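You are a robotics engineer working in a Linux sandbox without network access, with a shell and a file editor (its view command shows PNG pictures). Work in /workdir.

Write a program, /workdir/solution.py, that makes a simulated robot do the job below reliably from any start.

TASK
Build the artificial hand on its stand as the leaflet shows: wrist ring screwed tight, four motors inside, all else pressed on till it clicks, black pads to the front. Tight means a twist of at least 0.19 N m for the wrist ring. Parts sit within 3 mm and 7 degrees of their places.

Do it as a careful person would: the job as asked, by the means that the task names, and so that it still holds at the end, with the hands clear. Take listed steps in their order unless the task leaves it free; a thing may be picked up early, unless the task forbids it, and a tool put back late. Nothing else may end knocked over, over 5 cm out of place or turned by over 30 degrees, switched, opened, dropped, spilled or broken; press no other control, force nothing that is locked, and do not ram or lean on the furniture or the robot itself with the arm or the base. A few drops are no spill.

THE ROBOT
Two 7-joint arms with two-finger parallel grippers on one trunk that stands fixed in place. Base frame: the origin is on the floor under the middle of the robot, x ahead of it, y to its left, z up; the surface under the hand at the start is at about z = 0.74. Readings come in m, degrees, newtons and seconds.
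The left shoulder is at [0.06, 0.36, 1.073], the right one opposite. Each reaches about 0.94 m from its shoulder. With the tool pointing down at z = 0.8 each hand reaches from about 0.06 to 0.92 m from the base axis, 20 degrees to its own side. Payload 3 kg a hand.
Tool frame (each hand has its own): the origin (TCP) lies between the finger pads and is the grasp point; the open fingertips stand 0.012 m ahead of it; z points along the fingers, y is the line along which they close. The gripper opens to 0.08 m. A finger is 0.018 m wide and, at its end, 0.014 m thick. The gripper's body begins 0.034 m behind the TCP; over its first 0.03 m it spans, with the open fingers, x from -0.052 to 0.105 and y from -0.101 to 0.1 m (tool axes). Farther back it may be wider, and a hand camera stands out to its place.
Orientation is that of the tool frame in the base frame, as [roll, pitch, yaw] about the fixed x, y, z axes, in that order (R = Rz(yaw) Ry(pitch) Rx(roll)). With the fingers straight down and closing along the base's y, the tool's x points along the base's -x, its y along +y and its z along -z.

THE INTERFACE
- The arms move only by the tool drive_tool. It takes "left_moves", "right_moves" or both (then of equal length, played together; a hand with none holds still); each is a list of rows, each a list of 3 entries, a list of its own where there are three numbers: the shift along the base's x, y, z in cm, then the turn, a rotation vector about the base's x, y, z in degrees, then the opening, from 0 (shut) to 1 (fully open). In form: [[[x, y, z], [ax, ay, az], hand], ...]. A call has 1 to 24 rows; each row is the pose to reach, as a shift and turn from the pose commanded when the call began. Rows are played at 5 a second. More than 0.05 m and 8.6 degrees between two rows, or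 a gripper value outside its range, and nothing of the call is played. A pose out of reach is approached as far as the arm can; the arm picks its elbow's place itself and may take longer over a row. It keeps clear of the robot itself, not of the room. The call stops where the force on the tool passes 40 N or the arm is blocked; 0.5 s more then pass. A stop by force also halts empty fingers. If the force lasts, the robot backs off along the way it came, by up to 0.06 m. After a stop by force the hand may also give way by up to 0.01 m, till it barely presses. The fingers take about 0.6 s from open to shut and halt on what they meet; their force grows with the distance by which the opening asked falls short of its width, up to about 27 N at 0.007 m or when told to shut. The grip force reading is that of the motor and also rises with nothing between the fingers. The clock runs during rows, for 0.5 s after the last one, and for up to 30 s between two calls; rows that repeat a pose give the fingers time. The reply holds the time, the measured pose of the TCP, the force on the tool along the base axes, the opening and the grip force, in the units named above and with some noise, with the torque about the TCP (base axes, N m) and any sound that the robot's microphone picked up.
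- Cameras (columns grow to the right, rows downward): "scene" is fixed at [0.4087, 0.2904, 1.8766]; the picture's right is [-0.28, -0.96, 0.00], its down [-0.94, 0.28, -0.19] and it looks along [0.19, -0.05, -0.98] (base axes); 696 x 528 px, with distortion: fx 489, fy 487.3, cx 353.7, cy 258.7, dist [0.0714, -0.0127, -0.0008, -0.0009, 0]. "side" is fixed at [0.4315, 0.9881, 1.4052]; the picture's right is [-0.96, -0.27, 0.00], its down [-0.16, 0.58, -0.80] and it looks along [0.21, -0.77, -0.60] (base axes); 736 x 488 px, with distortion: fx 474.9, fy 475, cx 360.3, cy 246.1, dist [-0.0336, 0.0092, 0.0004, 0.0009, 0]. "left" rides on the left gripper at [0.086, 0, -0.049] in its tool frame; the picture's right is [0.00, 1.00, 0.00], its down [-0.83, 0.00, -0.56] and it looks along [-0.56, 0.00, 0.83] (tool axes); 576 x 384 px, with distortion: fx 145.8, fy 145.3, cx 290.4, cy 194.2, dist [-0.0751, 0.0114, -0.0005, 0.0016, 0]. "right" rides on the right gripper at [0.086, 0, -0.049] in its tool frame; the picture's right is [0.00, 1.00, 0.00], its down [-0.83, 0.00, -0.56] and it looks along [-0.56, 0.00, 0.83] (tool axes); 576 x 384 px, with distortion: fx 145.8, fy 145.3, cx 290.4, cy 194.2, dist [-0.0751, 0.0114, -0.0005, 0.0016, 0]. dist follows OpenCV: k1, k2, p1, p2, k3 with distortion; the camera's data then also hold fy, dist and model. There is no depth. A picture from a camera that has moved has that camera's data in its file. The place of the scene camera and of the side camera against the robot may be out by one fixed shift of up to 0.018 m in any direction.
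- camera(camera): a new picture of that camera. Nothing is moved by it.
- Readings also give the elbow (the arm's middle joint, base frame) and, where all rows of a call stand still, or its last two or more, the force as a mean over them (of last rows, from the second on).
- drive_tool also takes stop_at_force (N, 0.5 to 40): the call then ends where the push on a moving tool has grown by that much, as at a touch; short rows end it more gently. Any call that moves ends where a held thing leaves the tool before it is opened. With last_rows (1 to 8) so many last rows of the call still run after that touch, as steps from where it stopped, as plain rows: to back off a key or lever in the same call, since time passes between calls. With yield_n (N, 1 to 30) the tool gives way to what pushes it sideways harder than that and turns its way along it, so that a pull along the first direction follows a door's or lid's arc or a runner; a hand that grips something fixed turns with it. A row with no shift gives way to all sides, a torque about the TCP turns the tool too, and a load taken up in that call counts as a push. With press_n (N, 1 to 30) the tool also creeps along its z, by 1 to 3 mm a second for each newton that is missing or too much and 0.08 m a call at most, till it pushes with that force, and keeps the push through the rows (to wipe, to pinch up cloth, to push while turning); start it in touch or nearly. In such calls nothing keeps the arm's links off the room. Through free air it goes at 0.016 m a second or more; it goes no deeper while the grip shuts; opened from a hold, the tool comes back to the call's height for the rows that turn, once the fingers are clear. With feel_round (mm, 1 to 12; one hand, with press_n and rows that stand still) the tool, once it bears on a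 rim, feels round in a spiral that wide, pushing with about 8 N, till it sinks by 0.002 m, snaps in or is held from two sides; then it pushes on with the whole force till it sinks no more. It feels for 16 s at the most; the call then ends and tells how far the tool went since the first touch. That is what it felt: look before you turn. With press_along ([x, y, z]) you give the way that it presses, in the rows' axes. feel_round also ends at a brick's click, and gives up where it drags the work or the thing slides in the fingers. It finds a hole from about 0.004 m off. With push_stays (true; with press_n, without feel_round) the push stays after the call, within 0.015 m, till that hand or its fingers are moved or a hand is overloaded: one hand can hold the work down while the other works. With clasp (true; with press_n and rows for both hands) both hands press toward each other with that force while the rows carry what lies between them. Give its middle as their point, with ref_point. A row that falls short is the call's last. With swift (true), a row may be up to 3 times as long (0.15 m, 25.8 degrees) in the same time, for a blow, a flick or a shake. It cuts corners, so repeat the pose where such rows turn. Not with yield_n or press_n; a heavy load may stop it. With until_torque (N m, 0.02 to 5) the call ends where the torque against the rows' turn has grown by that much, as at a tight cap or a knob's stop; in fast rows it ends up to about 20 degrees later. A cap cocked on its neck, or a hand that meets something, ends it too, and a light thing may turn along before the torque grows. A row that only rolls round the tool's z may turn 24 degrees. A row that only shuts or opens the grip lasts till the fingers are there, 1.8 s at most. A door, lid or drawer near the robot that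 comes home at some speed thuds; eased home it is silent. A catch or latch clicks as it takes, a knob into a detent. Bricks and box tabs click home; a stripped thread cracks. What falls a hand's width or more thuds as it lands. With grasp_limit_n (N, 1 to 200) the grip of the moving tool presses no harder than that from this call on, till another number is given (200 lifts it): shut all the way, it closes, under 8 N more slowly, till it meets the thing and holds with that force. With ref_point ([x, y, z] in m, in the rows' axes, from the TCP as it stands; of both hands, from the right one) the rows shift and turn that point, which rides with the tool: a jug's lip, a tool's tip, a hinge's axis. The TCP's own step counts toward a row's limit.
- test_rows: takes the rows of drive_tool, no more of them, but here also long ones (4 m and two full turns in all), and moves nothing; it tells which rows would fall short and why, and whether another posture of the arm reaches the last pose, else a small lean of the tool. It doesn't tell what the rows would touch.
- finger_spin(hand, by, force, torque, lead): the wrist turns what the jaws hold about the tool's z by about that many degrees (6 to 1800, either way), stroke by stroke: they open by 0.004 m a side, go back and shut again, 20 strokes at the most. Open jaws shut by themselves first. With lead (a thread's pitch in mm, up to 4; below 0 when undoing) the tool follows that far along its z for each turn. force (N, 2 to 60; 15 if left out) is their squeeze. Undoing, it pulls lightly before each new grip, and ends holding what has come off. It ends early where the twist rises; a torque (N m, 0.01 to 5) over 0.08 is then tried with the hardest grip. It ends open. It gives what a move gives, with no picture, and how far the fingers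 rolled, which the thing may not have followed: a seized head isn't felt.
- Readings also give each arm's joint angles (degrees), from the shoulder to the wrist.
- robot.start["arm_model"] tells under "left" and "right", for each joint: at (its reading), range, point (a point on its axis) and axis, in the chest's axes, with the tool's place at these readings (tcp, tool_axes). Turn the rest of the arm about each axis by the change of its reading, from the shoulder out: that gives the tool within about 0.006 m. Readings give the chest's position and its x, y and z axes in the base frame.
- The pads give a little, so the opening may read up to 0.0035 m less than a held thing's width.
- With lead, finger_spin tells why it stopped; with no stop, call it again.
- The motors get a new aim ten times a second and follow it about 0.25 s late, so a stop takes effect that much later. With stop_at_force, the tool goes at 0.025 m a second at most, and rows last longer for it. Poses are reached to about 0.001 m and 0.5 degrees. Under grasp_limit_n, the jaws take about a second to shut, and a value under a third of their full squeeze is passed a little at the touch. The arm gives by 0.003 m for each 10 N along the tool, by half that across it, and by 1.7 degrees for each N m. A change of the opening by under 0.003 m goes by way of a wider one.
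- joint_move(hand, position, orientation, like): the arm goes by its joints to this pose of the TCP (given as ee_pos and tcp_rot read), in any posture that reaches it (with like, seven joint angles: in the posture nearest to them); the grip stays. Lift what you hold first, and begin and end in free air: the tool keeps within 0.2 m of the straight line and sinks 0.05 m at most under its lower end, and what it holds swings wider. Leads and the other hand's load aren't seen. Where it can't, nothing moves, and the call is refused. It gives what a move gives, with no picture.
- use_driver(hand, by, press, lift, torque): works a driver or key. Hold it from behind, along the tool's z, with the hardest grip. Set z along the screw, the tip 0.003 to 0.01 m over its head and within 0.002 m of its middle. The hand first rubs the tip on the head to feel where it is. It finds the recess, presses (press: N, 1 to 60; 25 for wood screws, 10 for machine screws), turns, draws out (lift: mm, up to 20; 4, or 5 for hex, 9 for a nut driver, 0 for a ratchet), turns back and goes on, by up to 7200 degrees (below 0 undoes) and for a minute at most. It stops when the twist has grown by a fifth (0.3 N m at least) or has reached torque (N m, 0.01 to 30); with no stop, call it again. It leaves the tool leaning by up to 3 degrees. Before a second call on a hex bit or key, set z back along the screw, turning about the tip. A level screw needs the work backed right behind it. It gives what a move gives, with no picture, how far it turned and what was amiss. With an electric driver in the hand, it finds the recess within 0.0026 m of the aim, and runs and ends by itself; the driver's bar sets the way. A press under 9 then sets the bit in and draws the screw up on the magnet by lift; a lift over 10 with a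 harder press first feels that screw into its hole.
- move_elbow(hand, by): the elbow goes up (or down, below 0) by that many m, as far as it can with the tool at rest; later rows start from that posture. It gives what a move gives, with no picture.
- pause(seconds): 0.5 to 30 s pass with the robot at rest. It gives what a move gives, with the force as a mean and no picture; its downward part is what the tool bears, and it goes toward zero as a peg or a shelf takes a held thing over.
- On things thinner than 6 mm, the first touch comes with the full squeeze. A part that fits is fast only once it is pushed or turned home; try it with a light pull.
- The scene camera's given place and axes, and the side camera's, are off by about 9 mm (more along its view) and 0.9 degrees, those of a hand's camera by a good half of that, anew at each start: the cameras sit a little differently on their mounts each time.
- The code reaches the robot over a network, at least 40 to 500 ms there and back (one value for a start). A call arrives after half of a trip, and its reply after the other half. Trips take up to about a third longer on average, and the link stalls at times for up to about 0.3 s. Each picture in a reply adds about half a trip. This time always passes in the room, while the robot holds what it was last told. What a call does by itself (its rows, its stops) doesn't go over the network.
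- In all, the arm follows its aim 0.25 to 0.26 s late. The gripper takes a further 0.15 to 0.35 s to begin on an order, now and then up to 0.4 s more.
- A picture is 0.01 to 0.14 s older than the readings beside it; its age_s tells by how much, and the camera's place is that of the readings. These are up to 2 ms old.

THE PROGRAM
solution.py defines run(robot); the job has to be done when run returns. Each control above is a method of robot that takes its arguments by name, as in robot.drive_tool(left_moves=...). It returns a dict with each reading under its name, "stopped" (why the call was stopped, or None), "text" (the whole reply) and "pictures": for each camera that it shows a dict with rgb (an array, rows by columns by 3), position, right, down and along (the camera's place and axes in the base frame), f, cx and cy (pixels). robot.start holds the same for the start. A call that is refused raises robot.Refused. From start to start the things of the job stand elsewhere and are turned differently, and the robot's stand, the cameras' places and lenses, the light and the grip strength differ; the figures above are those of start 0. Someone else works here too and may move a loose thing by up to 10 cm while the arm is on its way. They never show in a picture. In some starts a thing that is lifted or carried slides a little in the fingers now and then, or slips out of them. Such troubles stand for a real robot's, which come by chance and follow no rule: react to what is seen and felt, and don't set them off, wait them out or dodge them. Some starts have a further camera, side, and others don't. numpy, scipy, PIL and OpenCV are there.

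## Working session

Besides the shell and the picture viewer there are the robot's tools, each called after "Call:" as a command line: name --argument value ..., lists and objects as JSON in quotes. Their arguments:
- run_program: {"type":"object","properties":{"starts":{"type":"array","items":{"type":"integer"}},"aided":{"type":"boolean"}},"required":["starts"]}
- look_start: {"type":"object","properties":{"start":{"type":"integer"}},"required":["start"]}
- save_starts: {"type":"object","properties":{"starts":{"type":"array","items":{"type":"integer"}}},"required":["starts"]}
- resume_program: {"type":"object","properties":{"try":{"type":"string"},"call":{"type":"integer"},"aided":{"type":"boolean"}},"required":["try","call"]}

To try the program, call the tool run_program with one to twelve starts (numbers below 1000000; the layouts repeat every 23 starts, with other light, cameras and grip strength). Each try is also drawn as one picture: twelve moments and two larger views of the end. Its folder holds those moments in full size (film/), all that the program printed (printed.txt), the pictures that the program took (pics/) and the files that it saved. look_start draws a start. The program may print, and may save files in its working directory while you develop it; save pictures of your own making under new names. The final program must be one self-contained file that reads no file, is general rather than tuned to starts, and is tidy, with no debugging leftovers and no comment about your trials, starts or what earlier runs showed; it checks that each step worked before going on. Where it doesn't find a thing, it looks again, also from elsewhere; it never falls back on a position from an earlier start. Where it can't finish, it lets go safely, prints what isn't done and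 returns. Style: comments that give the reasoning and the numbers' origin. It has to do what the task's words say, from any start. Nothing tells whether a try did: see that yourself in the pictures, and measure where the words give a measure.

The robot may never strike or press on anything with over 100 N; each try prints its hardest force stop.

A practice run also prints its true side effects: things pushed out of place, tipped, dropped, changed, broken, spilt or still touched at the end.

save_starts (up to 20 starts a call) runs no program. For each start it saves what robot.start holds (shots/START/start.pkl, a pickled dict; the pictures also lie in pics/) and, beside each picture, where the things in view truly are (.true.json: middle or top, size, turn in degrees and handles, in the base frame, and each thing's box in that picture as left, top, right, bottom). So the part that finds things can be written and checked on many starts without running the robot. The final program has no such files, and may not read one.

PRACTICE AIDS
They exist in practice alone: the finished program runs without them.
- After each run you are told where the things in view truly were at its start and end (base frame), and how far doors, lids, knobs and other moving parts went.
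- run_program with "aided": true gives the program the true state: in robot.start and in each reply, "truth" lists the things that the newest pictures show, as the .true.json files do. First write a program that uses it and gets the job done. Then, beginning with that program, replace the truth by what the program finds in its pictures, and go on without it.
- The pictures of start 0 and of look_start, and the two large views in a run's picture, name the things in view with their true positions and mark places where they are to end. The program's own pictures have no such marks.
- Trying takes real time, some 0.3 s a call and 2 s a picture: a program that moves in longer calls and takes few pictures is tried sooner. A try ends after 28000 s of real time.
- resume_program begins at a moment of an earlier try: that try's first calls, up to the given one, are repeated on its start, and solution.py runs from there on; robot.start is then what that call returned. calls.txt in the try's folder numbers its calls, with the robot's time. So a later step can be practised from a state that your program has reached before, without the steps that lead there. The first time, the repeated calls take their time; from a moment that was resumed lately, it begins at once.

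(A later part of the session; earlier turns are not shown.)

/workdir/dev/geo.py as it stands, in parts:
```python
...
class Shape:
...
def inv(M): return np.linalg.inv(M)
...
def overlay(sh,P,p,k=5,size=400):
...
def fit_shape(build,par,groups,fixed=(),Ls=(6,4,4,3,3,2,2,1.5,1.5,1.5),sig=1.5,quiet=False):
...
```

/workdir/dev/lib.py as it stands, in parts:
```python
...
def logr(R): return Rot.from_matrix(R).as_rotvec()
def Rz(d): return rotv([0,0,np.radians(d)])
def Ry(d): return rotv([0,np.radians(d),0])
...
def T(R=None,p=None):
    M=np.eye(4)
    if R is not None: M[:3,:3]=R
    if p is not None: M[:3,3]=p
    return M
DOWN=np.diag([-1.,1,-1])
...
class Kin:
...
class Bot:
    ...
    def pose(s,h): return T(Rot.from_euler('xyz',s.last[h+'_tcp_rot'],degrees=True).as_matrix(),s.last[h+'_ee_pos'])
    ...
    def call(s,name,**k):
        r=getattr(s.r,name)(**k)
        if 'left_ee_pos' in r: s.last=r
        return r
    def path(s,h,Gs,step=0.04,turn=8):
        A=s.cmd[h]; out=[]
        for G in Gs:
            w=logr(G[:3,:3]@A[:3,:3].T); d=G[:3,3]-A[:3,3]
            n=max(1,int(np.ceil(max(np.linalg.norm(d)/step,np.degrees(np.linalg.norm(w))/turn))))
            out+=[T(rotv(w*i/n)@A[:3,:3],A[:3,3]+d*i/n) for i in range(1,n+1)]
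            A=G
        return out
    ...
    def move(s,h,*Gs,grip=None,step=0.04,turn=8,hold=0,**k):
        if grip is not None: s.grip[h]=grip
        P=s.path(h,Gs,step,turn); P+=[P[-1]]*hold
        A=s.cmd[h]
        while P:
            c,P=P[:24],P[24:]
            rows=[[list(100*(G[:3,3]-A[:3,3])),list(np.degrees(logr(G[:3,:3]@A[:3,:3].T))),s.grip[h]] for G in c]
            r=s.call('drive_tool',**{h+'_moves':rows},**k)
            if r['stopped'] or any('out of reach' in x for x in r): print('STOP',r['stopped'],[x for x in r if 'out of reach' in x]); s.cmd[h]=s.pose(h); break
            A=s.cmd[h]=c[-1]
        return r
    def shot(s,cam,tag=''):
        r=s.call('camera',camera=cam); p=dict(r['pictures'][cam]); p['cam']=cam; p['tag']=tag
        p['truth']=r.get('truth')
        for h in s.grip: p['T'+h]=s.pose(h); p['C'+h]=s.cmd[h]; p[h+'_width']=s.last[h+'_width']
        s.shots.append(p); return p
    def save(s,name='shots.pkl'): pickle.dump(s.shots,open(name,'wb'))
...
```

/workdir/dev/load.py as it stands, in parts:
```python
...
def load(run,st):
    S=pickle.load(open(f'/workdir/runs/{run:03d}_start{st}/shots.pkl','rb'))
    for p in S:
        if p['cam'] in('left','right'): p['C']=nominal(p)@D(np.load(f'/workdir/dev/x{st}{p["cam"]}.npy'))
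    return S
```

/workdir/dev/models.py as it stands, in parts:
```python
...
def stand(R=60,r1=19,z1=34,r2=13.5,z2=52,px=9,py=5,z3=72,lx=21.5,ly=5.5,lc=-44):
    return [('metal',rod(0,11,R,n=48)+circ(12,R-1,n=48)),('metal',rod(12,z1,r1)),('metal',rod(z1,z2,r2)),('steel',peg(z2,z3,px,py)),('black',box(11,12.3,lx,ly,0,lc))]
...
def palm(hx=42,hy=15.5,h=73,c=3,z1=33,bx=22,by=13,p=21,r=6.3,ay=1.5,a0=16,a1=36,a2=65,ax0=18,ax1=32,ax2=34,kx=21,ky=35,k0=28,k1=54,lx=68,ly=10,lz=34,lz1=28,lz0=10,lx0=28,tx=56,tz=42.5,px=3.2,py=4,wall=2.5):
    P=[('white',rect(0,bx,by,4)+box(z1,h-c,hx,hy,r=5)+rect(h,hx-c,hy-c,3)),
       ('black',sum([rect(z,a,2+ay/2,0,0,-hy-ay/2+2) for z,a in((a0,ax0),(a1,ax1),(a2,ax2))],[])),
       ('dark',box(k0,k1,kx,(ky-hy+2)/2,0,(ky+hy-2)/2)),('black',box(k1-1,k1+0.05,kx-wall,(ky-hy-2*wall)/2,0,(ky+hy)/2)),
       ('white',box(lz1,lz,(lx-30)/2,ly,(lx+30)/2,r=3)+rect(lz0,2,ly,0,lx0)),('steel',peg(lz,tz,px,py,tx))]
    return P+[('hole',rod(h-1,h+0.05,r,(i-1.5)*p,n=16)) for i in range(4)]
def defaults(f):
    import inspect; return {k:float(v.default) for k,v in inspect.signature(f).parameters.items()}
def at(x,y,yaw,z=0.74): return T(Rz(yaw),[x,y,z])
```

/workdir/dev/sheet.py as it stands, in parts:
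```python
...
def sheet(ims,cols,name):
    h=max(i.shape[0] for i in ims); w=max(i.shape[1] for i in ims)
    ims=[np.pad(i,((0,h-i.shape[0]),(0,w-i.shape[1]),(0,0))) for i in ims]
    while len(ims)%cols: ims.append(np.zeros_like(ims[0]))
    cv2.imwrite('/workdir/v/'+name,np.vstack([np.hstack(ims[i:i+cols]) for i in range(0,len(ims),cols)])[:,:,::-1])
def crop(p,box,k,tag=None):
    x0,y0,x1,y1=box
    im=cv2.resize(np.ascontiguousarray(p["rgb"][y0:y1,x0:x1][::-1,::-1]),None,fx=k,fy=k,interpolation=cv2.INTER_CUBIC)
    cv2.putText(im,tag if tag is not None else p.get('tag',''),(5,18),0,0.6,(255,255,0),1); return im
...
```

View /workdir/v/a.png

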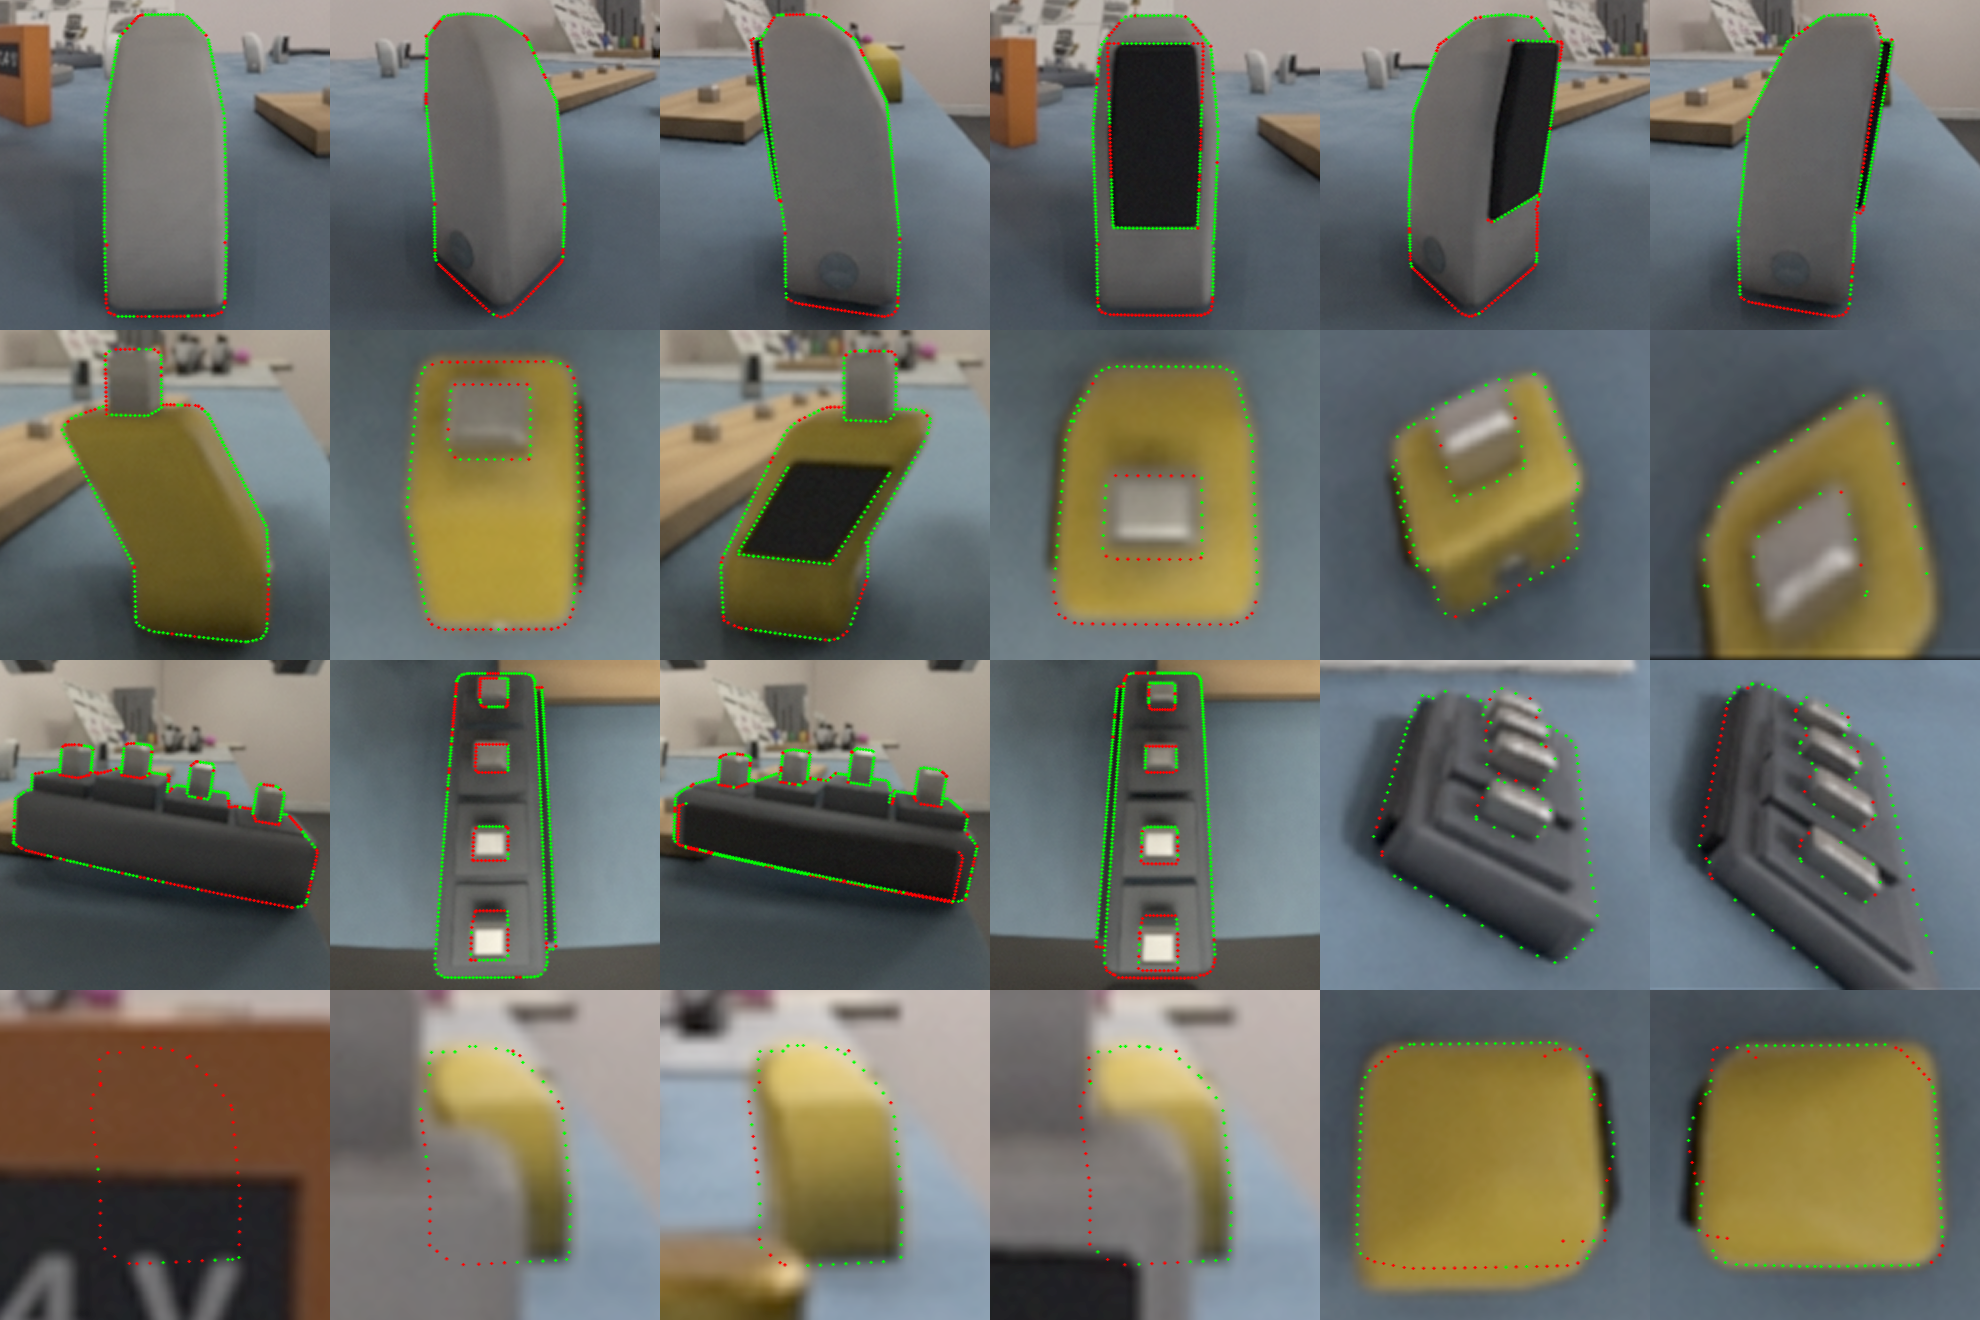

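View /workdir/start0/pics/000_scene.png

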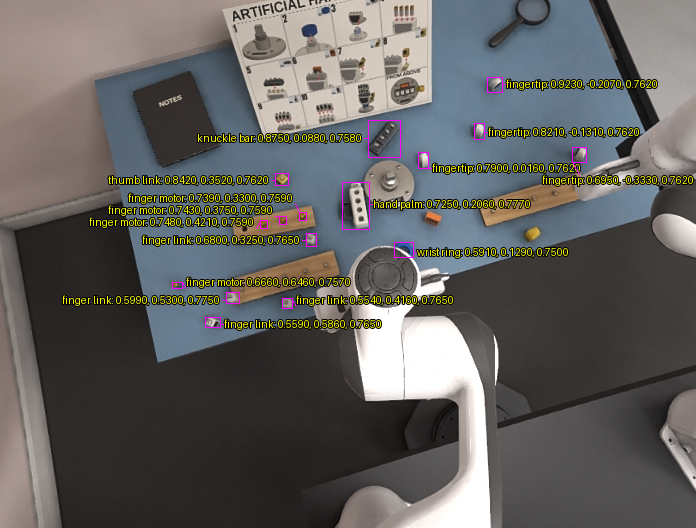

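```bash
cd /workdir; cat > dev/ex.py <<'EOF'
import sys; sys.path.insert(0,'/workdir/dev')
from lib import *
class Ex(Bot):
    "rows are taken from the measured pose"
    def __init__(s,robot):
        super().__init__(robot)
        if not hasattr(s,'kin'):
            st=pickle.load(open('/workdir/shots/0/start.pkl','rb'))
            s.kin={h:Kin(st['arm_model'][h],np.array(st['chest position'])) for h in s.grip}
        for h in s.grip:
            s.grip[h]=0 if s.last[h+'_gripper_force']>5 else s.last[h+'_width']/0.08
            s.grip[h]=min(1,s.grip[h])
    def go(s,h,*G,**k):
        s.cmd[h]=s.pose(h); r=s.move(h,*G,**k); s.goal=G[-1]; return r
    def fine(s,h,G,n=2,say=False):
        for i in range(n):
            s.go(h,G,hold=1)
            if say: print('   fine',np.round(1e3*(s.pose(h)-G)[:3,3],2),np.round(np.degrees(logr(s.pose(h)[:3,:3]@G[:3,:3].T)),2))
    def still(s,h,n=2,grip=None,**k):
        if grip is not None: s.grip[h]=grip
        return s.call('drive_tool',**{h+'_moves':[[[0,0,0],[0,0,0],s.grip[h]]]*n},**k)
    def rel(s,h,d,**k):
        G=s.pose(h); G[:3,3]+=d; return s.go(h,G,**k)
    def up(s,h,z): 
        G=s.pose(h); G[2,3]=z; return s.go(h,G)
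    def say(s,h,tag=''):
        L=s.last; print(tag,'t',L['time'],L[h+'_ee_pos'],L[h+'_tcp_rot'],'F',L.get(h+'_mean force',L[h+'_ft_force']),'T',L[h+'_torque'],'w',L[h+'_width'],L[h+'_gripper_force'],'stop',L['stopped'],
            {k:v for k,v in L.items() if not k.startswith(('left_','right_','chest','left joints','right joints')) and k not in('text','time','stopped','truth','pictures','arm_model')} or '')
    def az(s,h):
        G=s.pose(h); a=np.degrees(np.arctan2(-G[1,0],-G[0,0]))
        if h=='left' and a>110: a-=360
        if h=='right' and a<-110: a+=360
        return a
    def via(s,h,p,z,az,tilt=0):
        G=s.pose(h); s.go(h,P((G[:2,3]+p[:2])/2,z,(s.az(h)+az)/2,tilt/2),P(p,z,az,tilt))
    def thing(s,cam,name,near):
        tr=s.shot(cam)['truth']
        t=min((t for t in tr if t['name']==name),key=lambda t:np.hypot(t['centre'][0]-near[0],t['centre'][1]-near[1])); return np.array(t['centre']),t['yaw']
def P(p,z,az,tilt=0): return T(Rz(az)@Ry(-tilt)@DOWN,[p[0],p[1],z])
EOF
cat > solution.py <<'EOF'
import sys; sys.path.insert(0,'/workdir/dev')
from ex import *
def run(robot):
    b=Ex(robot); h='left'; S=np.array([0.7604,0.110])
    b.go('right',T(DOWN,[0.4,-0.45,1.0]))
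    b.via(h,np.array([0.57,0.15]),0.92,0)
    p,_=b.thing(h,'wrist ring',(0,0)); b.via(h,p,0.86,0); p,_=b.thing(h,'wrist ring',(0,0)); print(p)
    b.fine(h,P(p,0.80,0),4,True); p,_=b.thing(h,'wrist ring',(0,0)); print(p)
    b.fine(h,P(p,0.7555,0),3,True)
    b.still(h,1,grip=0); b.say(h,'shut'); b.up(h,0.86); b.shot(h,'held')
    b.via(h,S,0.86,0); b.fine(h,P(S,0.84,0),3,True); b.shot(h,'over')
    b.go(h,P(S,0.812,0),step=0.01); b.say(h,'low')
    b.go(h,P(S,0.79,0),step=0.003,stop_at_force=3); b.say(h,'touch'); print(b.last['text']); b.shot(h,'touch')
    b.still(h,5,press_n=6); b.say(h,'press')
    for i in range(2):
        b.call('drive_tool',left_moves=[[[0,0,0],[0,0,-15*(k+1)],0] for k in range(6)],press_n=6); b.say(h,'turn')
    b.shot(h,'turned')
    b.save()
EOF
```

```text
(no output)
```

Call:
run_program --starts '[0]' --aided true

```text
start 0: the program ran to its end; ended at 38 s after 28 calls; force stops 0; side effects: ph ring is still touched; picture: runs/007_start0/film.png
truly, at the start (base frame, m): finger motor middle [0.666, 0.646, 0.757], turned 47.0 degrees; finger motor middle [0.748, 0.421, 0.759], turned -95.0 degrees; finger motor middle [0.743, 0.375, 0.759], turned -95.0 degrees; finger motor middle [0.739, 0.33, 0.759], turned -95.0 degrees; wrist ring middle [0.591, 0.129, 0.75], turned 103.0 degrees; hand palm middle [0.725, 0.206, 0.777], turned -7.0 degrees; knuckle bar middle [0.875, 0.088, 0.758], turned 126.0 degrees; finger link middle [0.68, 0.325, 0.765], turned 144.0 degrees; fingertip middle [0.79, 0.016, 0.762], turned 99.0 degrees; finger link middle [0.554, 0.416, 0.765], turned 73.0 degrees; fingertip middle [0.821, -0.131, 0.762], turned 142.0 degrees; finger link middle [0.599, 0.53, 0.775], turned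 177.0 degrees; fingertip middle [0.695, -0.333, 0.762], turned 138.0 degrees; finger link middle [0.559, 0.586, 0.765], turned -44.0 degrees; fingertip middle [0.923, -0.207, 0.762], turned -72.0 degrees; thumb link middle [0.842, 0.352, 0.762], turned -148.0 degrees
truly, at the end (base frame, m): finger motor middle [0.666, 0.646, 0.757], turned 47.0 degrees; finger motor middle [0.748, 0.421, 0.759], turned -95.0 degrees; finger motor middle [0.743, 0.375, 0.759], turned -95.0 degrees; finger motor middle [0.739, 0.33, 0.759], turned -95.0 degrees; wrist ring middle [0.76, 0.11, 0.791], turned -77.0 degrees; hand palm middle [0.725, 0.206, 0.777], turned -7.0 degrees; knuckle bar middle [0.875, 0.088, 0.758], turned 126.0 degrees; finger link middle [0.68, 0.325, 0.765], turned 144.0 degrees; fingertip middle [0.79, 0.016, 0.762], turned 99.0 degrees; finger link middle [0.554, 0.416, 0.765], turned 73.0 degrees; fingertip middle [0.821, -0.131, 0.762], turned 142.0 degrees; finger link middle [0.599, 0.53, 0.775], turned 177.0 degrees; fingertip middle [0.695, -0.333, 0.762], turned 138.0 degrees; finger link middle [0.559, 0.586, 0.765], turned -44.0 degrees; fingertip middle [0.923, -0.207, 0.762], turned -72.0 degrees; thumb link middle [0.842, 0.352, 0.762], turned -148.0 degrees
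-0. ]
   fine [ 0.6 -0.2 -0.4] [ 0.1  0.2 -0. ]
   fine [-0.4  0.  -0.4] [ 0.1  0.2 -0. ]
[0.591 0.129 0.75 ]
   fine [-0.5  0.4  0.6] [-0.1 -0.2 -0. ]
   fine [ 0.7  0.1 -0.6] [-0.1 -0.2 -0. ]
   fine [-0.6 -0.7  0.7] [ 0.1  0.2 -0. ]
shut t 18.5 [0.5903, 0.1283, 0.7559] [179.9, -0.3, -180.0] F [0.09, 0.07, 0.07] T [0.04, 0.05, 0.01] w 0.0453 26.6 stop None 
   fine [-0.2 -0.7 -0.6] [-0.1 -0.1  0.1]
   fine [0.1 0.7 0.5] [ 0.1  0.4 -0. ]
   fine [ 0.2  0.5 -0.3] [-0.1 -0.1 -0. ]
low t 28.4 [0.7604, 0.1102, 0.8126] [-179.9, 0.1, -180.0] F [-0.9, 0.3, 0.4] T [0.0, 0.02, -0.01] w 0.0453 26.7 stop None 
STOP stopped in row 7 (left hand): the force on the tool changed by as much as was asked; the commanded pose now lies on the row's line, as far along as the tool got []
touch t 30.6 [0.7598, 0.1099, 0.798] [-180.0, 0.1, -180.0] F [-0.3, 0.3, 0.2] T [0.03, 0.04, -0.03] w 0.0453 26.7 stop stopped in row 7 (left hand): the force on the tool changed by as much as was asked; the commanded pose now lies on the row's line, as far along as the tool got {'stopped in row 7 (left hand)': "the force on the tool changed by as much as was asked; the commanded pose now lies on the row's line, as far along as the tool got"}
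time: 30.6
left_ee_pos: [0.7598, 0.1099, 0.798]
left_tcp_rot: [-180.0, 0.1, -180.0]
left_ft_force: [-0.3, 0.3, 0.2]
left_torque: [0.03, 0.04, -0.03]
left_width: 0.0453
left_gripper_force: 26.7
left_joint angles: [14.3, 55.4, 7.4, 74.4, -7.9, 50.6, 23.6]
left_elbow: [0.3525, 0.2709, 1.183]
right_ee_pos: [0.3994, -0.4493, 1.0007]
right_tcp_rot: [180.0, 0.0, -180.0]
right_ft_force: [0.1, -0.5, 0.4]
right_torque: [0.0, 0.01, 0.01]
right_width: 0.0801
right_gripper_force: 0.0
right_joint angles: [-3.9, -30.4, -11.4, 159.2, -7.4, 50.9, -9.0]
right_elbow: [-0.0306, -0.3689, 1.3865]
left joints allow a turn about the tool's z of: [250.0, -110.0]
chest position: [0.0, 0.0001, 1.0731]
chest axes: [[1.0, 0.0, 0.0], [0.0, 1.0, 0.0], [0.0, 0.0, 1.0]]
stopped in row 7 (left hand): the force on the tool changed by as much as was asked; the commanded pose now lies on the row's line, as far along as the tool got
press t 33.1 [0.7598, 0.1099, 0.798] [-180.0, 0.1, -180.0] F [-2.41, 1.13, 4.69] T [0.03, 0.03, -0.03] w 0.0453 26.3 stop None 
turn t 35.1 [0.7599, 0.1099, 0.7975] [-180.0, 0.1, 89.8] F [-1.3, -0.1, 6.0] T [0.03, 0.04, 0.02] w 0.0453 26.7 stop None 
turn t 37.1 [0.76, 0.1101, 0.7973] [180.0, 0.0, 0.0] F [-3.0, 1.3, 5.1] T [0.0, 0.1, 0.04] w 0.0453 25.9 stop None
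```

```bash
cd /workdir; tail -5 runs/007_start0/calls.txt | cut -c1-200; cat > solution.py <<'EOF'
import sys; sys.path.insert(0,'/workdir/dev')
from ex import *
def run(robot):
    b=Ex(robot); h='left'; S=np.array([0.7604,0.110])
    for i in range(3):
        b.call('finger_spin',hand=h,by=720,lead=2,torque=0.35,force=15); b.say(h,'spin'); 
        print([ (t['centre'],t['yaw']) for t in b.shot(h,'turned')['truth'] if t['name']=='wrist ring'])
    b.save()
EOF
```

```text
24 31.0 s camera
25 33.1 s drive_tool
26 35.1 s drive_tool
27 37.1 s drive_tool
28 37.4 s camera
```

Call:
resume_program --try "007_start0" --call 28 --aided true

```text
start 0: the program ran to its end; ended at 167 s after 6 calls; force stops 0; side effects: none; picture: runs/008_start0/film.png
truly, at the start (base frame, m): finger motor middle [0.666, 0.646, 0.757], turned 47.0 degrees; finger motor middle [0.748, 0.421, 0.759], turned -95.0 degrees; finger motor middle [0.743, 0.375, 0.759], turned -95.0 degrees; finger motor middle [0.739, 0.33, 0.759], turned -95.0 degrees; wrist ring middle [0.591, 0.129, 0.75], turned 103.0 degrees; hand palm middle [0.725, 0.206, 0.777], turned -7.0 degrees; knuckle bar middle [0.875, 0.088, 0.758], turned 126.0 degrees; finger link middle [0.68, 0.325, 0.765], turned 144.0 degrees; fingertip middle [0.79, 0.016, 0.762], turned 99.0 degrees; finger link middle [0.554, 0.416, 0.765], turned 73.0 degrees; fingertip middle [0.821, -0.131, 0.762], turned 142.0 degrees; finger link middle [0.599, 0.53, 0.775], turned 177.0 degrees; fingertip middle [0.695, -0.333, 0.762], turned 138.0 degrees; finger link middle [0.559, 0.586, 0.765], turned -44.0 degrees; fingertip middle [0.923, -0.207, 0.762], turned -72.0 degrees; thumb link middle [0.842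, 0.352, 0.762], turned -148.0 degrees
truly, at the end (base frame, m): finger motor middle [0.666, 0.646, 0.757], turned 47.0 degrees; finger motor middle [0.748, 0.421, 0.759], turned -95.0 degrees; finger motor middle [0.743, 0.375, 0.759], turned -95.0 degrees; finger motor middle [0.739, 0.33, 0.759], turned -95.0 degrees; wrist ring middle [0.76, 0.11, 0.786], turned 103.0 degrees; hand palm middle [0.725, 0.206, 0.777], turned -7.0 degrees; knuckle bar middle [0.875, 0.088, 0.758], turned 126.0 degrees; finger link middle [0.68, 0.325, 0.765], turned 144.0 degrees; fingertip middle [0.79, 0.016, 0.762], turned 99.0 degrees; finger link middle [0.554, 0.416, 0.765], turned 73.0 degrees; fingertip middle [0.821, -0.131, 0.762], turned 142.0 degrees; finger link middle [0.599, 0.53, 0.775], turned 177.0 degrees; fingertip middle [0.695, -0.333, 0.762], turned 138.0 degrees; finger link middle [0.559, 0.586, 0.765], turned -44.0 degrees; fingertip middle [0.923, -0.207, 0.762], turned -72.0 degrees; thumb link middle [0.842, 0.352, 0.762], turned -148.0 degrees
spin t 91.4 [0.761, 0.11, 0.795] [179.9, 0.2, -0.2] F [-0.05, -0.15, -0.71] T [-0.04, -0.01, -0.02] w 0.0687 0.1 stop None {'fingers rolled': 720.0, 'strokes': 5}
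[([0.76, 0.11, 0.787], -78.0)]
spin t 129.0 [0.7604, 0.1099, 0.794] [180.0, 0.2, 10.5] F [0.18, -0.01, 0.04] T [0.02, -0.01, 0.0] w 0.0694 0.0 stop the twist at the wrist rose to the torque asked for {'fingers rolled': 181.0, 'strokes': 4}
[([0.76, 0.11, 0.786], 103.0)]
spin t 165.9 [0.7598, 0.1107, 0.7946] [-179.9, 0.0, 98.3] F [0.04, 0.08, 0.0] T [-0.02, 0.01, 0.02] w 0.0678 0.0 stop the twist at the wrist rose to the torque asked for {'fingers rolled': 88.0, 'strokes': 4}
[([0.76, 0.11, 0.786], 103.0)]
```

```bash
cd /workdir; cat runs/008_start0/calls.txt | tail -7; cat > solution.py <<'EOF'
import sys; sys.path.insert(0,'/workdir/dev')
from ex import *
def run(robot):
    b=Ex(robot); h='left'; S=np.array([0.7604,0.110])
    b.grip[h]=0.75; b.up(h,0.88); p=np.array([0.7125,0.199])
    b.via(h,p,0.88,-7); b.fine(h,P(p,0.85,-7),1); b.shot(h,'palm'); b.go(h,P(p,0.809,-7),step=0.02,hold=1); b.say(h,'down')
    b.still(h,1,grip=0); b.say(h,'shut'); b.up(h,0.90); b.shot(h,'held')
    b.via(h,S,0.90,-90); b.fine(h,P(S,0.892,-90),1,True); b.shot(h,'over')
    b.go(h,P(S,0.85,-90),step=0.003,stop_at_force=4); b.say(h,'touch'); b.shot(h,'touch')
    for f in (4,8,12,16,22,30):
        b.still(h,5,press_n=f); b.say(h,'press %d'%f)
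    b.shot(h,'pressed')
    b.rel(h,[0,0,0.006],step=0.002,stop_at_force=8); b.say(h,'pull')
    b.still(h,2,grip=0.75); b.up(h,0.93)
    print([ (t['centre'],t['yaw'],t) for t in b.shot(h,'after')['truth'] if t['name']=='hand palm'])
    b.save()
EOF
```

```text
28 37.4 s camera
29 91.4 s finger_spin
30 91.8 s camera
31 129.0 s finger_spin
32 129.3 s camera
33 165.9 s finger_spin
34 166.3 s camera
```

Call:
resume_program --try "008_start0" --call 32 --aided true

```text
start 0: the program ran to its end; ended at 169 s after 24 calls; force stops 0; side effects: none; picture: runs/009_start0/film.png
truly, at the start (base frame, m): finger motor middle [0.666, 0.646, 0.757], turned 47.0 degrees; finger motor middle [0.748, 0.421, 0.759], turned -95.0 degrees; finger motor middle [0.743, 0.375, 0.759], turned -95.0 degrees; finger motor middle [0.739, 0.33, 0.759], turned -95.0 degrees; wrist ring middle [0.591, 0.129, 0.75], turned 103.0 degrees; hand palm middle [0.725, 0.206, 0.777], turned -7.0 degrees; knuckle bar middle [0.875, 0.088, 0.758], turned 126.0 degrees; finger link middle [0.68, 0.325, 0.765], turned 144.0 degrees; fingertip middle [0.79, 0.016, 0.762], turned 99.0 degrees; finger link middle [0.554, 0.416, 0.765], turned 73.0 degrees; fingertip middle [0.821, -0.131, 0.762], turned 142.0 degrees; finger link middle [0.599, 0.53, 0.775], turned 177.0 degrees; fingertip middle [0.695, -0.333, 0.762], turned 138.0 degrees; finger link middle [0.559, 0.586, 0.765], turned -44.0 degrees; fingertip middle [0.923, -0.207, 0.762], turned -72.0 degrees; thumb link middle [0.842, 0.352, 0.762], turned -148.0 degrees
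truly, at the end (base frame, m): finger motor middle [0.666, 0.646, 0.757], turned 47.0 degrees; finger motor middle [0.748, 0.421, 0.759], turned -95.0 degrees; finger motor middle [0.743, 0.375, 0.759], turned -95.0 degrees; finger motor middle [0.739, 0.33, 0.759], turned -95.0 degrees; wrist ring middle [0.76, 0.11, 0.786], turned 103.0 degrees; hand palm middle [0.911, 0.224, 0.767], turned -99.0 degrees; knuckle bar middle [0.875, 0.088, 0.758], turned 126.0 degrees; finger link middle [0.68, 0.325, 0.765], turned 144.0 degrees; fingertip middle [0.79, 0.016, 0.762], turned 99.0 degrees; finger link middle [0.554, 0.416, 0.765], turned 73.0 degrees; fingertip middle [0.821, -0.131, 0.762], turned 142.0 degrees; finger link middle [0.599, 0.53, 0.775], turned 177.0 degrees; fingertip middle [0.695, -0.333, 0.762], turned 138.0 degrees; finger link middle [0.559, 0.586, 0.765], turned -44.0 degrees; fingertip middle [0.923, -0.207, 0.762], turned -72.0 degrees; thumb link middle [0.842, 0.352, 0.762], turned -148.0 degrees
down t 139.6 [0.7132, 0.1978, 0.8084] [180.0, 0.0, 173.0] F [0.2, 0.1, -0.1] T [0.01, 0.0, 0.0] w 0.0603 0.0 stop None 
shut t 141.5 [0.7132, 0.1979, 0.8087] [180.0, 0.1, 173.0] F [0.04, 0.45, 0.11] T [0.05, -0.01, -0.02] w 0.0333 26.9 stop None 
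   fine [-0.4  0.1  0.3] [ 0.   0.1 -0.1]
STOP stopped in row 6 (left hand): the force on the tool changed by as much as was asked; the commanded pose now lies on the row's line, as far along as the tool got []
touch t 150.6 [0.7604, 0.1101, 0.8829] [179.7, 0.2, 89.9] F [-0.6, -0.6, -0.1] T [0.0, 0.02, 0.01] w 0.0333 26.6 stop stopped in row 6 (left hand): the force on the tool changed by as much as was asked; the commanded pose now lies on the row's line, as far along as the tool got {'stopped in row 6 (left hand)': "the force on the tool changed by as much as was asked; the commanded pose now lies on the row's line, as far along as the tool got"}
press 4 t 152.9 [0.7595, 0.1104, 0.8828] [179.5, 0.2, 89.8] F [0.05, -0.07, 2.42] T [-0.04, -0.09, -0.04] w 0.0333 26.5 stop None 
press 8 t 154.7 [0.7597, 0.1103, 0.8827] [179.8, 0.1, 89.9] F [-0.56, 0.21, 6.2] T [0.02, 0.11, -0.04] w 0.0333 26.8 stop None 
press 12 t 156.6 [0.7598, 0.1103, 0.8827] [179.8, 0.1, 89.9] F [-1.9, 0.72, 10.26] T [0.05, 0.19, 0.01] w 0.0333 26.9 stop None 
press 16 t 158.5 [0.76, 0.1103, 0.8827] [179.9, 0.1, 89.9] F [-2.6, 1.44, 14.23] T [0.1, 0.29, -0.02] w 0.0333 26.9 stop None 
press 22 t 160.4 [0.7601, 0.1101, 0.8826] [179.7, 0.1, 89.9] F [-3.61, 1.47, 19.91] T [0.12, 0.37, -0.03] w 0.0333 27.0 stop None 
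press 30 t 162.2 [0.7608, 0.1099, 0.8824] [179.7, 0.3, 89.9] F [-5.17, 2.95, 27.3] T [0.04, 0.42, -0.01] w 0.0333 26.8 stop None 
pull t 164.3 [0.7608, 0.1098, 0.8824] [179.6, 0.3, 89.9] F [-2.6, 1.5, 18.7] T [0.02, 0.24, -0.01] w 0.0333 26.8 stop None 
[([0.911, 0.224, 0.767], -99.0, {'name': 'hand palm', 'centre': [0.911, 0.224, 0.767], 'size': [0.113, 0.054, 0.075], 'yaw': -99.0, 'tilt': 90, 'foot_top_z': [0.74, 0.794]})]
```

```bash
cd /workdir/dev; cat > t.py <<'EOF'
from models import *
S=load(9,0); print([p['tag'] for p in S])
sheet([crop(p,(150,40,430,320),2.3) for p in S[:5]],3,'a.png')
EOF
python3 t.py
```

```text
['palm', 'held', 'over', 'touch', 'pressed', 'after']
```

View /workdir/v/a.png

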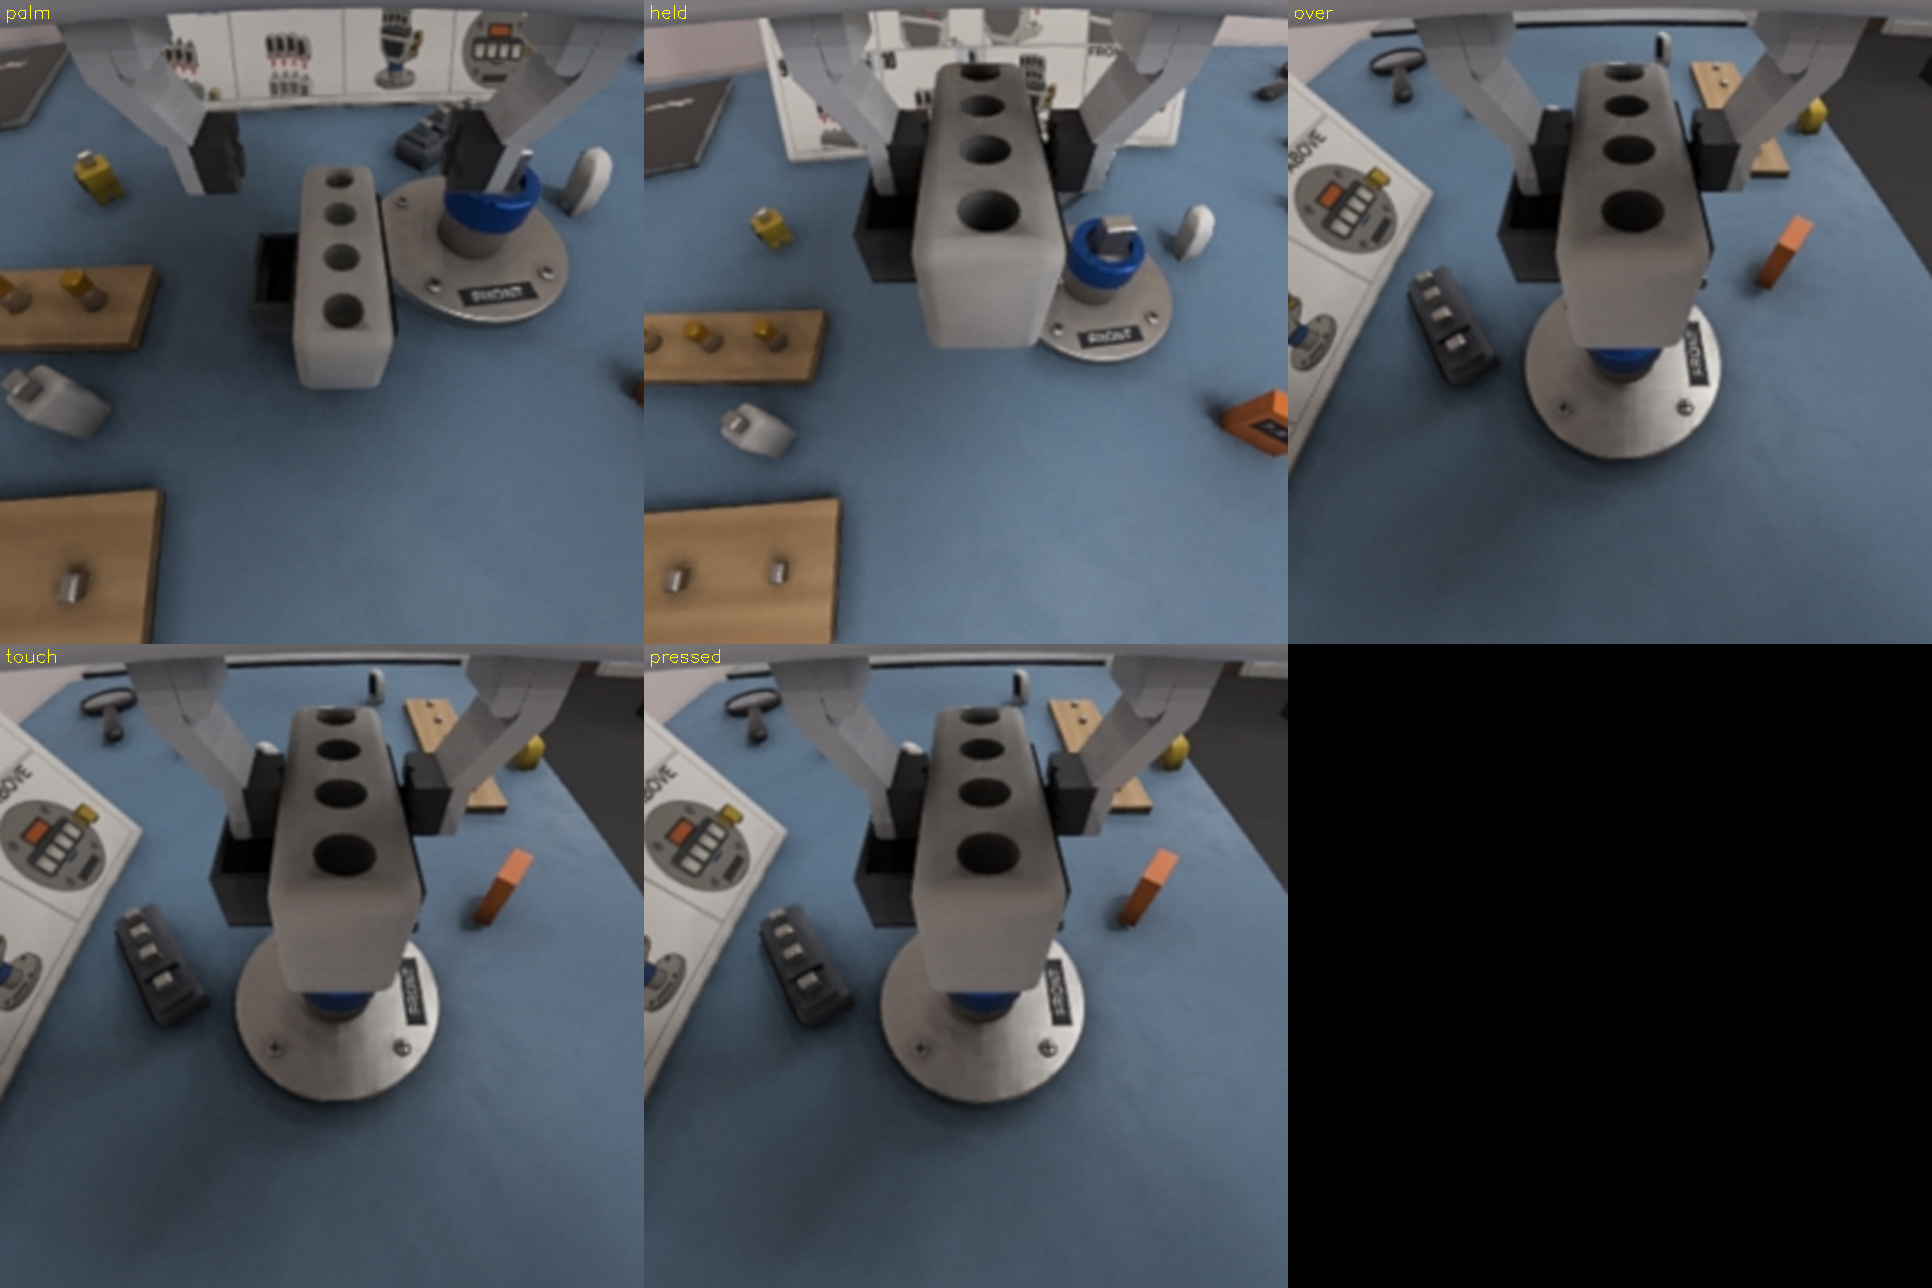

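```bash
cd /workdir/dev; cat > t.py <<'EOF'
from models import *
S=load(9,0)
par=dict(hx=43.6,hy=14.8,h=75,bx=24,by=13.6,ay=3,a0=17.5,a2=65,kx=19.6,ky=35,k0=32.5,k1=55,r=6.1,lx=68.5,tx=57)
ims=[]
for p in S[1:5]:
    G=[[p['Tleft']@T(DOWN,[0,0,0.0688])@T(None,[0,0.0015,0]),[p],range(6)]]
    d={**defaults(palm),**par}
    fit_shape(palm,d,G,fixed=d,quiet=True)
    M=inv(p['Tleft'])@G[0][0]
    print(p['tag'],np.round(M[:3,3]*1e3,2),np.round(np.degrees(logr(M[:3,:3]@DOWN)),2),'world',np.round(G[0][0][:3,3]*1e3,1),np.round(Rot.from_matrix(G[0][0][:3,:3]).as_euler('xyz',degrees=True),1))
    ims.append(overlay(Shape(palm(**d)),G[0][0],p,size=500))
d={**defaults(stand),'R':59.5,'r2':14.2,'py':6,'z3':74}
G=[[at(.760,.110,-90),S[:2]+S[5:],(0,1,2,5)]]
fit_shape(stand,d,G,fixed=d,Ls=(3,2,2,1.5,1.5))
for p in S[:2]+S[5:]: ims.append(overlay(Shape(stand(**d)),G[0][0],p,size=500))
sheet(ims,4,'a.png')
EOF
python3 t.py; grep -n "" ../runs/009_start0/calls.txt | sed -n '40,56p'
```

```text
held [ 1.27  2.28 68.14] [-0.66 -0.49  0.72] world [712.2 200.4 831.1] [ 0.7 -0.3 -7.7]
over [ 1.18  3.34 69.45] [-0.86 -0.17  0.15] world [763.2 111.3 822.8] [  0.8  -0.2 -90.2]
touch [ 1.38  2.79 68.77] [-0.74 -0.23  0.32] world [763.6 111.2 814.1] [  1.   -0.4 -90.4]
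pressed [ 2.31  1.76 67.82] [0.3  0.07 0.38] world [762.9 111.8 814.6] [ -0.   -0.2 -90.5]
med 0.181 
    [760.2 109.7 740.3] [  0.    0.  -90.1]
40:40 143.3 s camera
41:41 146.8 s drive_tool
42:42 148.0 s drive_tool
43:43 148.3 s camera
44:44 150.6 s drive_tool
45:45 150.9 s camera
46:46 152.9 s drive_tool
47:47 154.7 s drive_tool
48:48 156.6 s drive_tool
49:49 158.5 s drive_tool
50:50 160.4 s drive_tool
51:51 162.2 s drive_tool
52:52 162.6 s camera
53:53 164.3 s drive_tool
54:54 166.8 s drive_tool
55:55 168.2 s drive_tool
56:56 168.6 s camera
```

View /workdir/v/a.png

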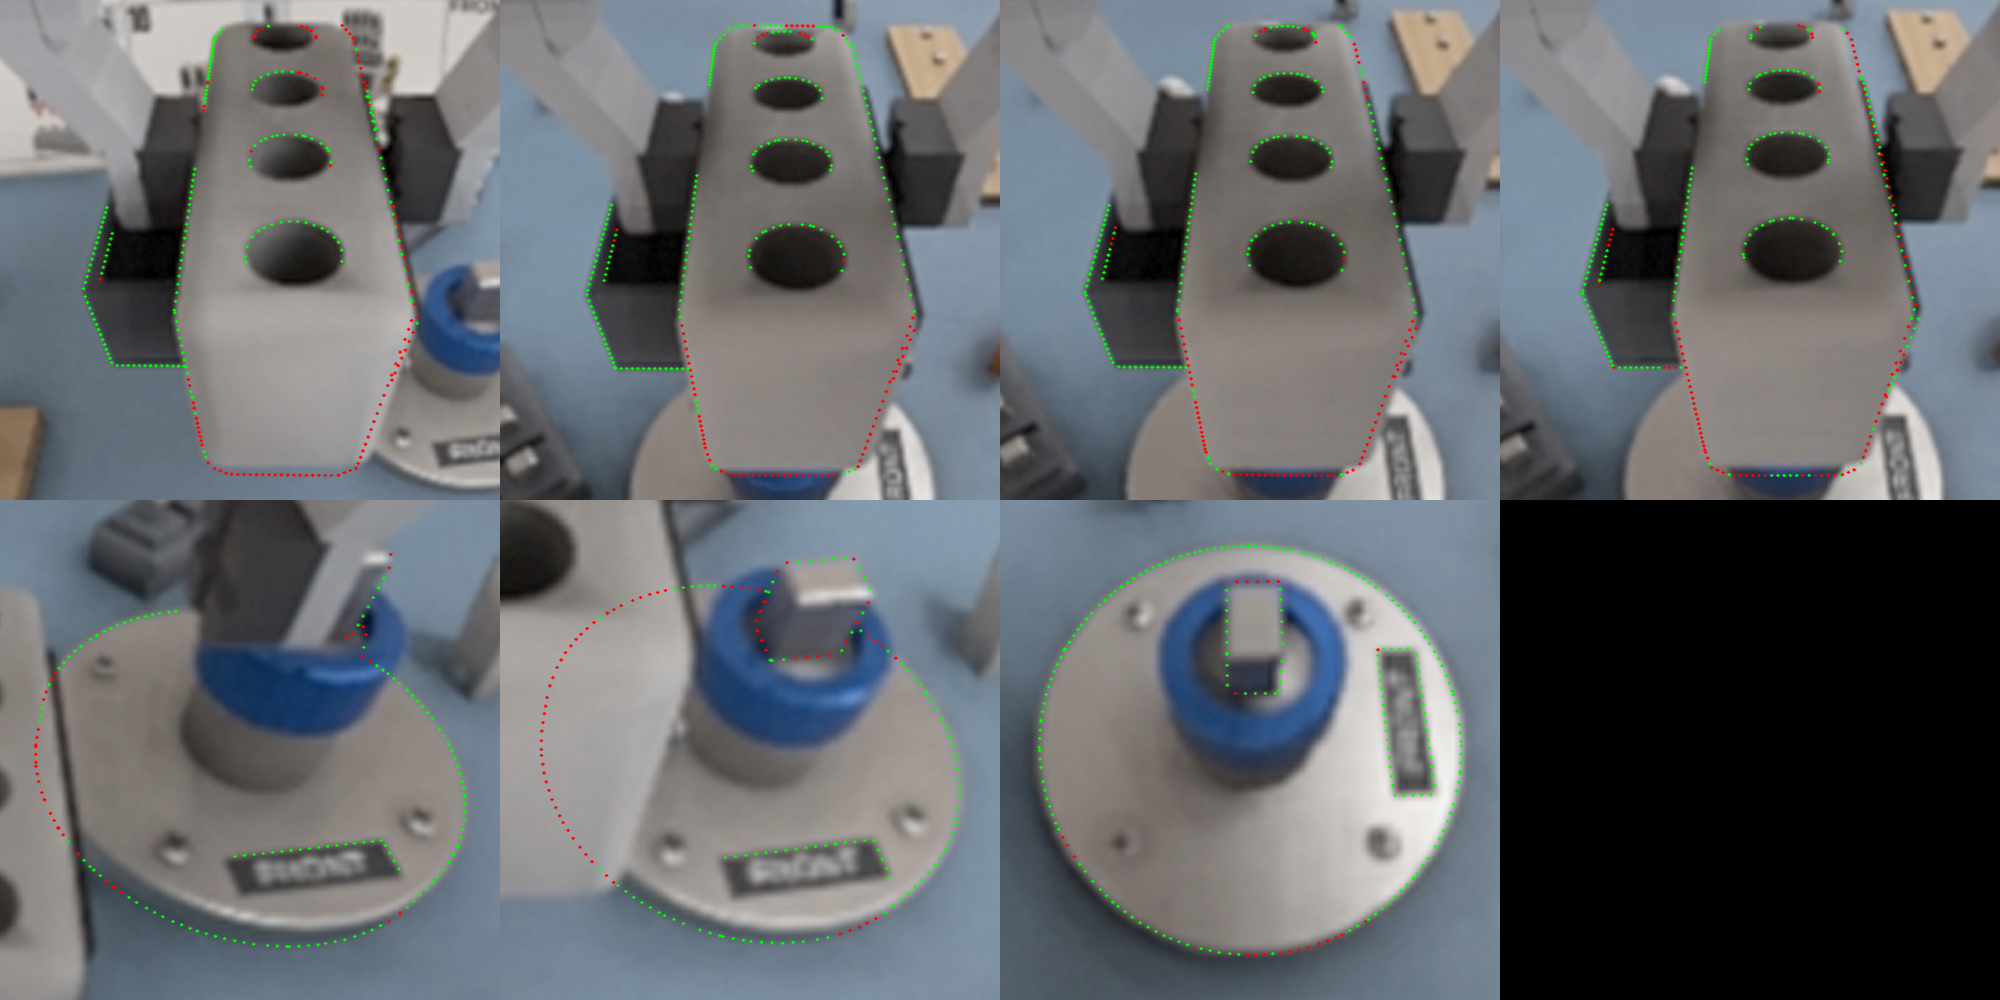

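```bash
cd /workdir; cat > solution.py <<'EOF'
import sys; sys.path.insert(0,'/workdir/dev')
from ex import *
def run(robot):
    b=Ex(robot); h='left'; S=np.array([0.7604,0.110])
    # map of where it goes in
    for dx,dy in ((-0.5,0),(-1,0),(-1.5,0),(-2,-0.5),(-2.5,-1),(-3,-1.3),(-3.5,-1.3),(-4,-1.3),(-4.5,-1.3),(-5,-1.3),(-2.5,0),(-2.5,0.7),(-2.5,-2),(-2.5,-2.7)):
        Q=S+np.array([dx,dy])*1e-3
        b.go(h,P(Q,0.887,-90),hold=1,step=0.005); 
        b.go(h,P(Q,0.876,-90),step=0.003,stop_at_force=3); L=b.last; print(dx,dy,L['left_ee_pos'],L['left_ft_force'],bool(L['stopped']))
        b.up(h,0.887)
    b.go(h,P(S,0.887,-90),hold=1); b.go(h,P(S,0.876,-90),step=0.003,stop_at_force=3); b.say(h,'touch')
    b.still(h,5,press_n=10,feel_round=5); b.say(h,'feel'); print(b.last['text'][-400:])
    for f in (4,8,12,16,22,30):
        b.still(h,5,press_n=f); b.say(h,'press %d'%f)
    b.shot(h,'pressed')
    b.still(h,3,press_n=1); b.say(h,'ease')
    b.rel(h,[0,0,0.004],step=0.001); b.say(h,'pull')
    b.rel(h,[0,0,-0.004],step=0.001); b.say(h,'pull')
    b.still(h,2,grip=0.75); b.up(h,0.93)
    print([ (t['centre'],t['yaw'],t) for t in b.shot(h,'after')['truth'] if t['name']=='hand palm'])
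    b.save()
EOF
sed -i "s/print('STOP',r\['stopped'\],\[x for x in r if 'out of reach' in x\]); //" dev/lib.py
sed -i "s/'stop',L\['stopped'\],$/'stop',(L['stopped'] or '')[:70],/; s/'left joints','right joints'))/'left joints','right joints','stopped in'))/" dev/ex.py
```

```text
(no output)
```

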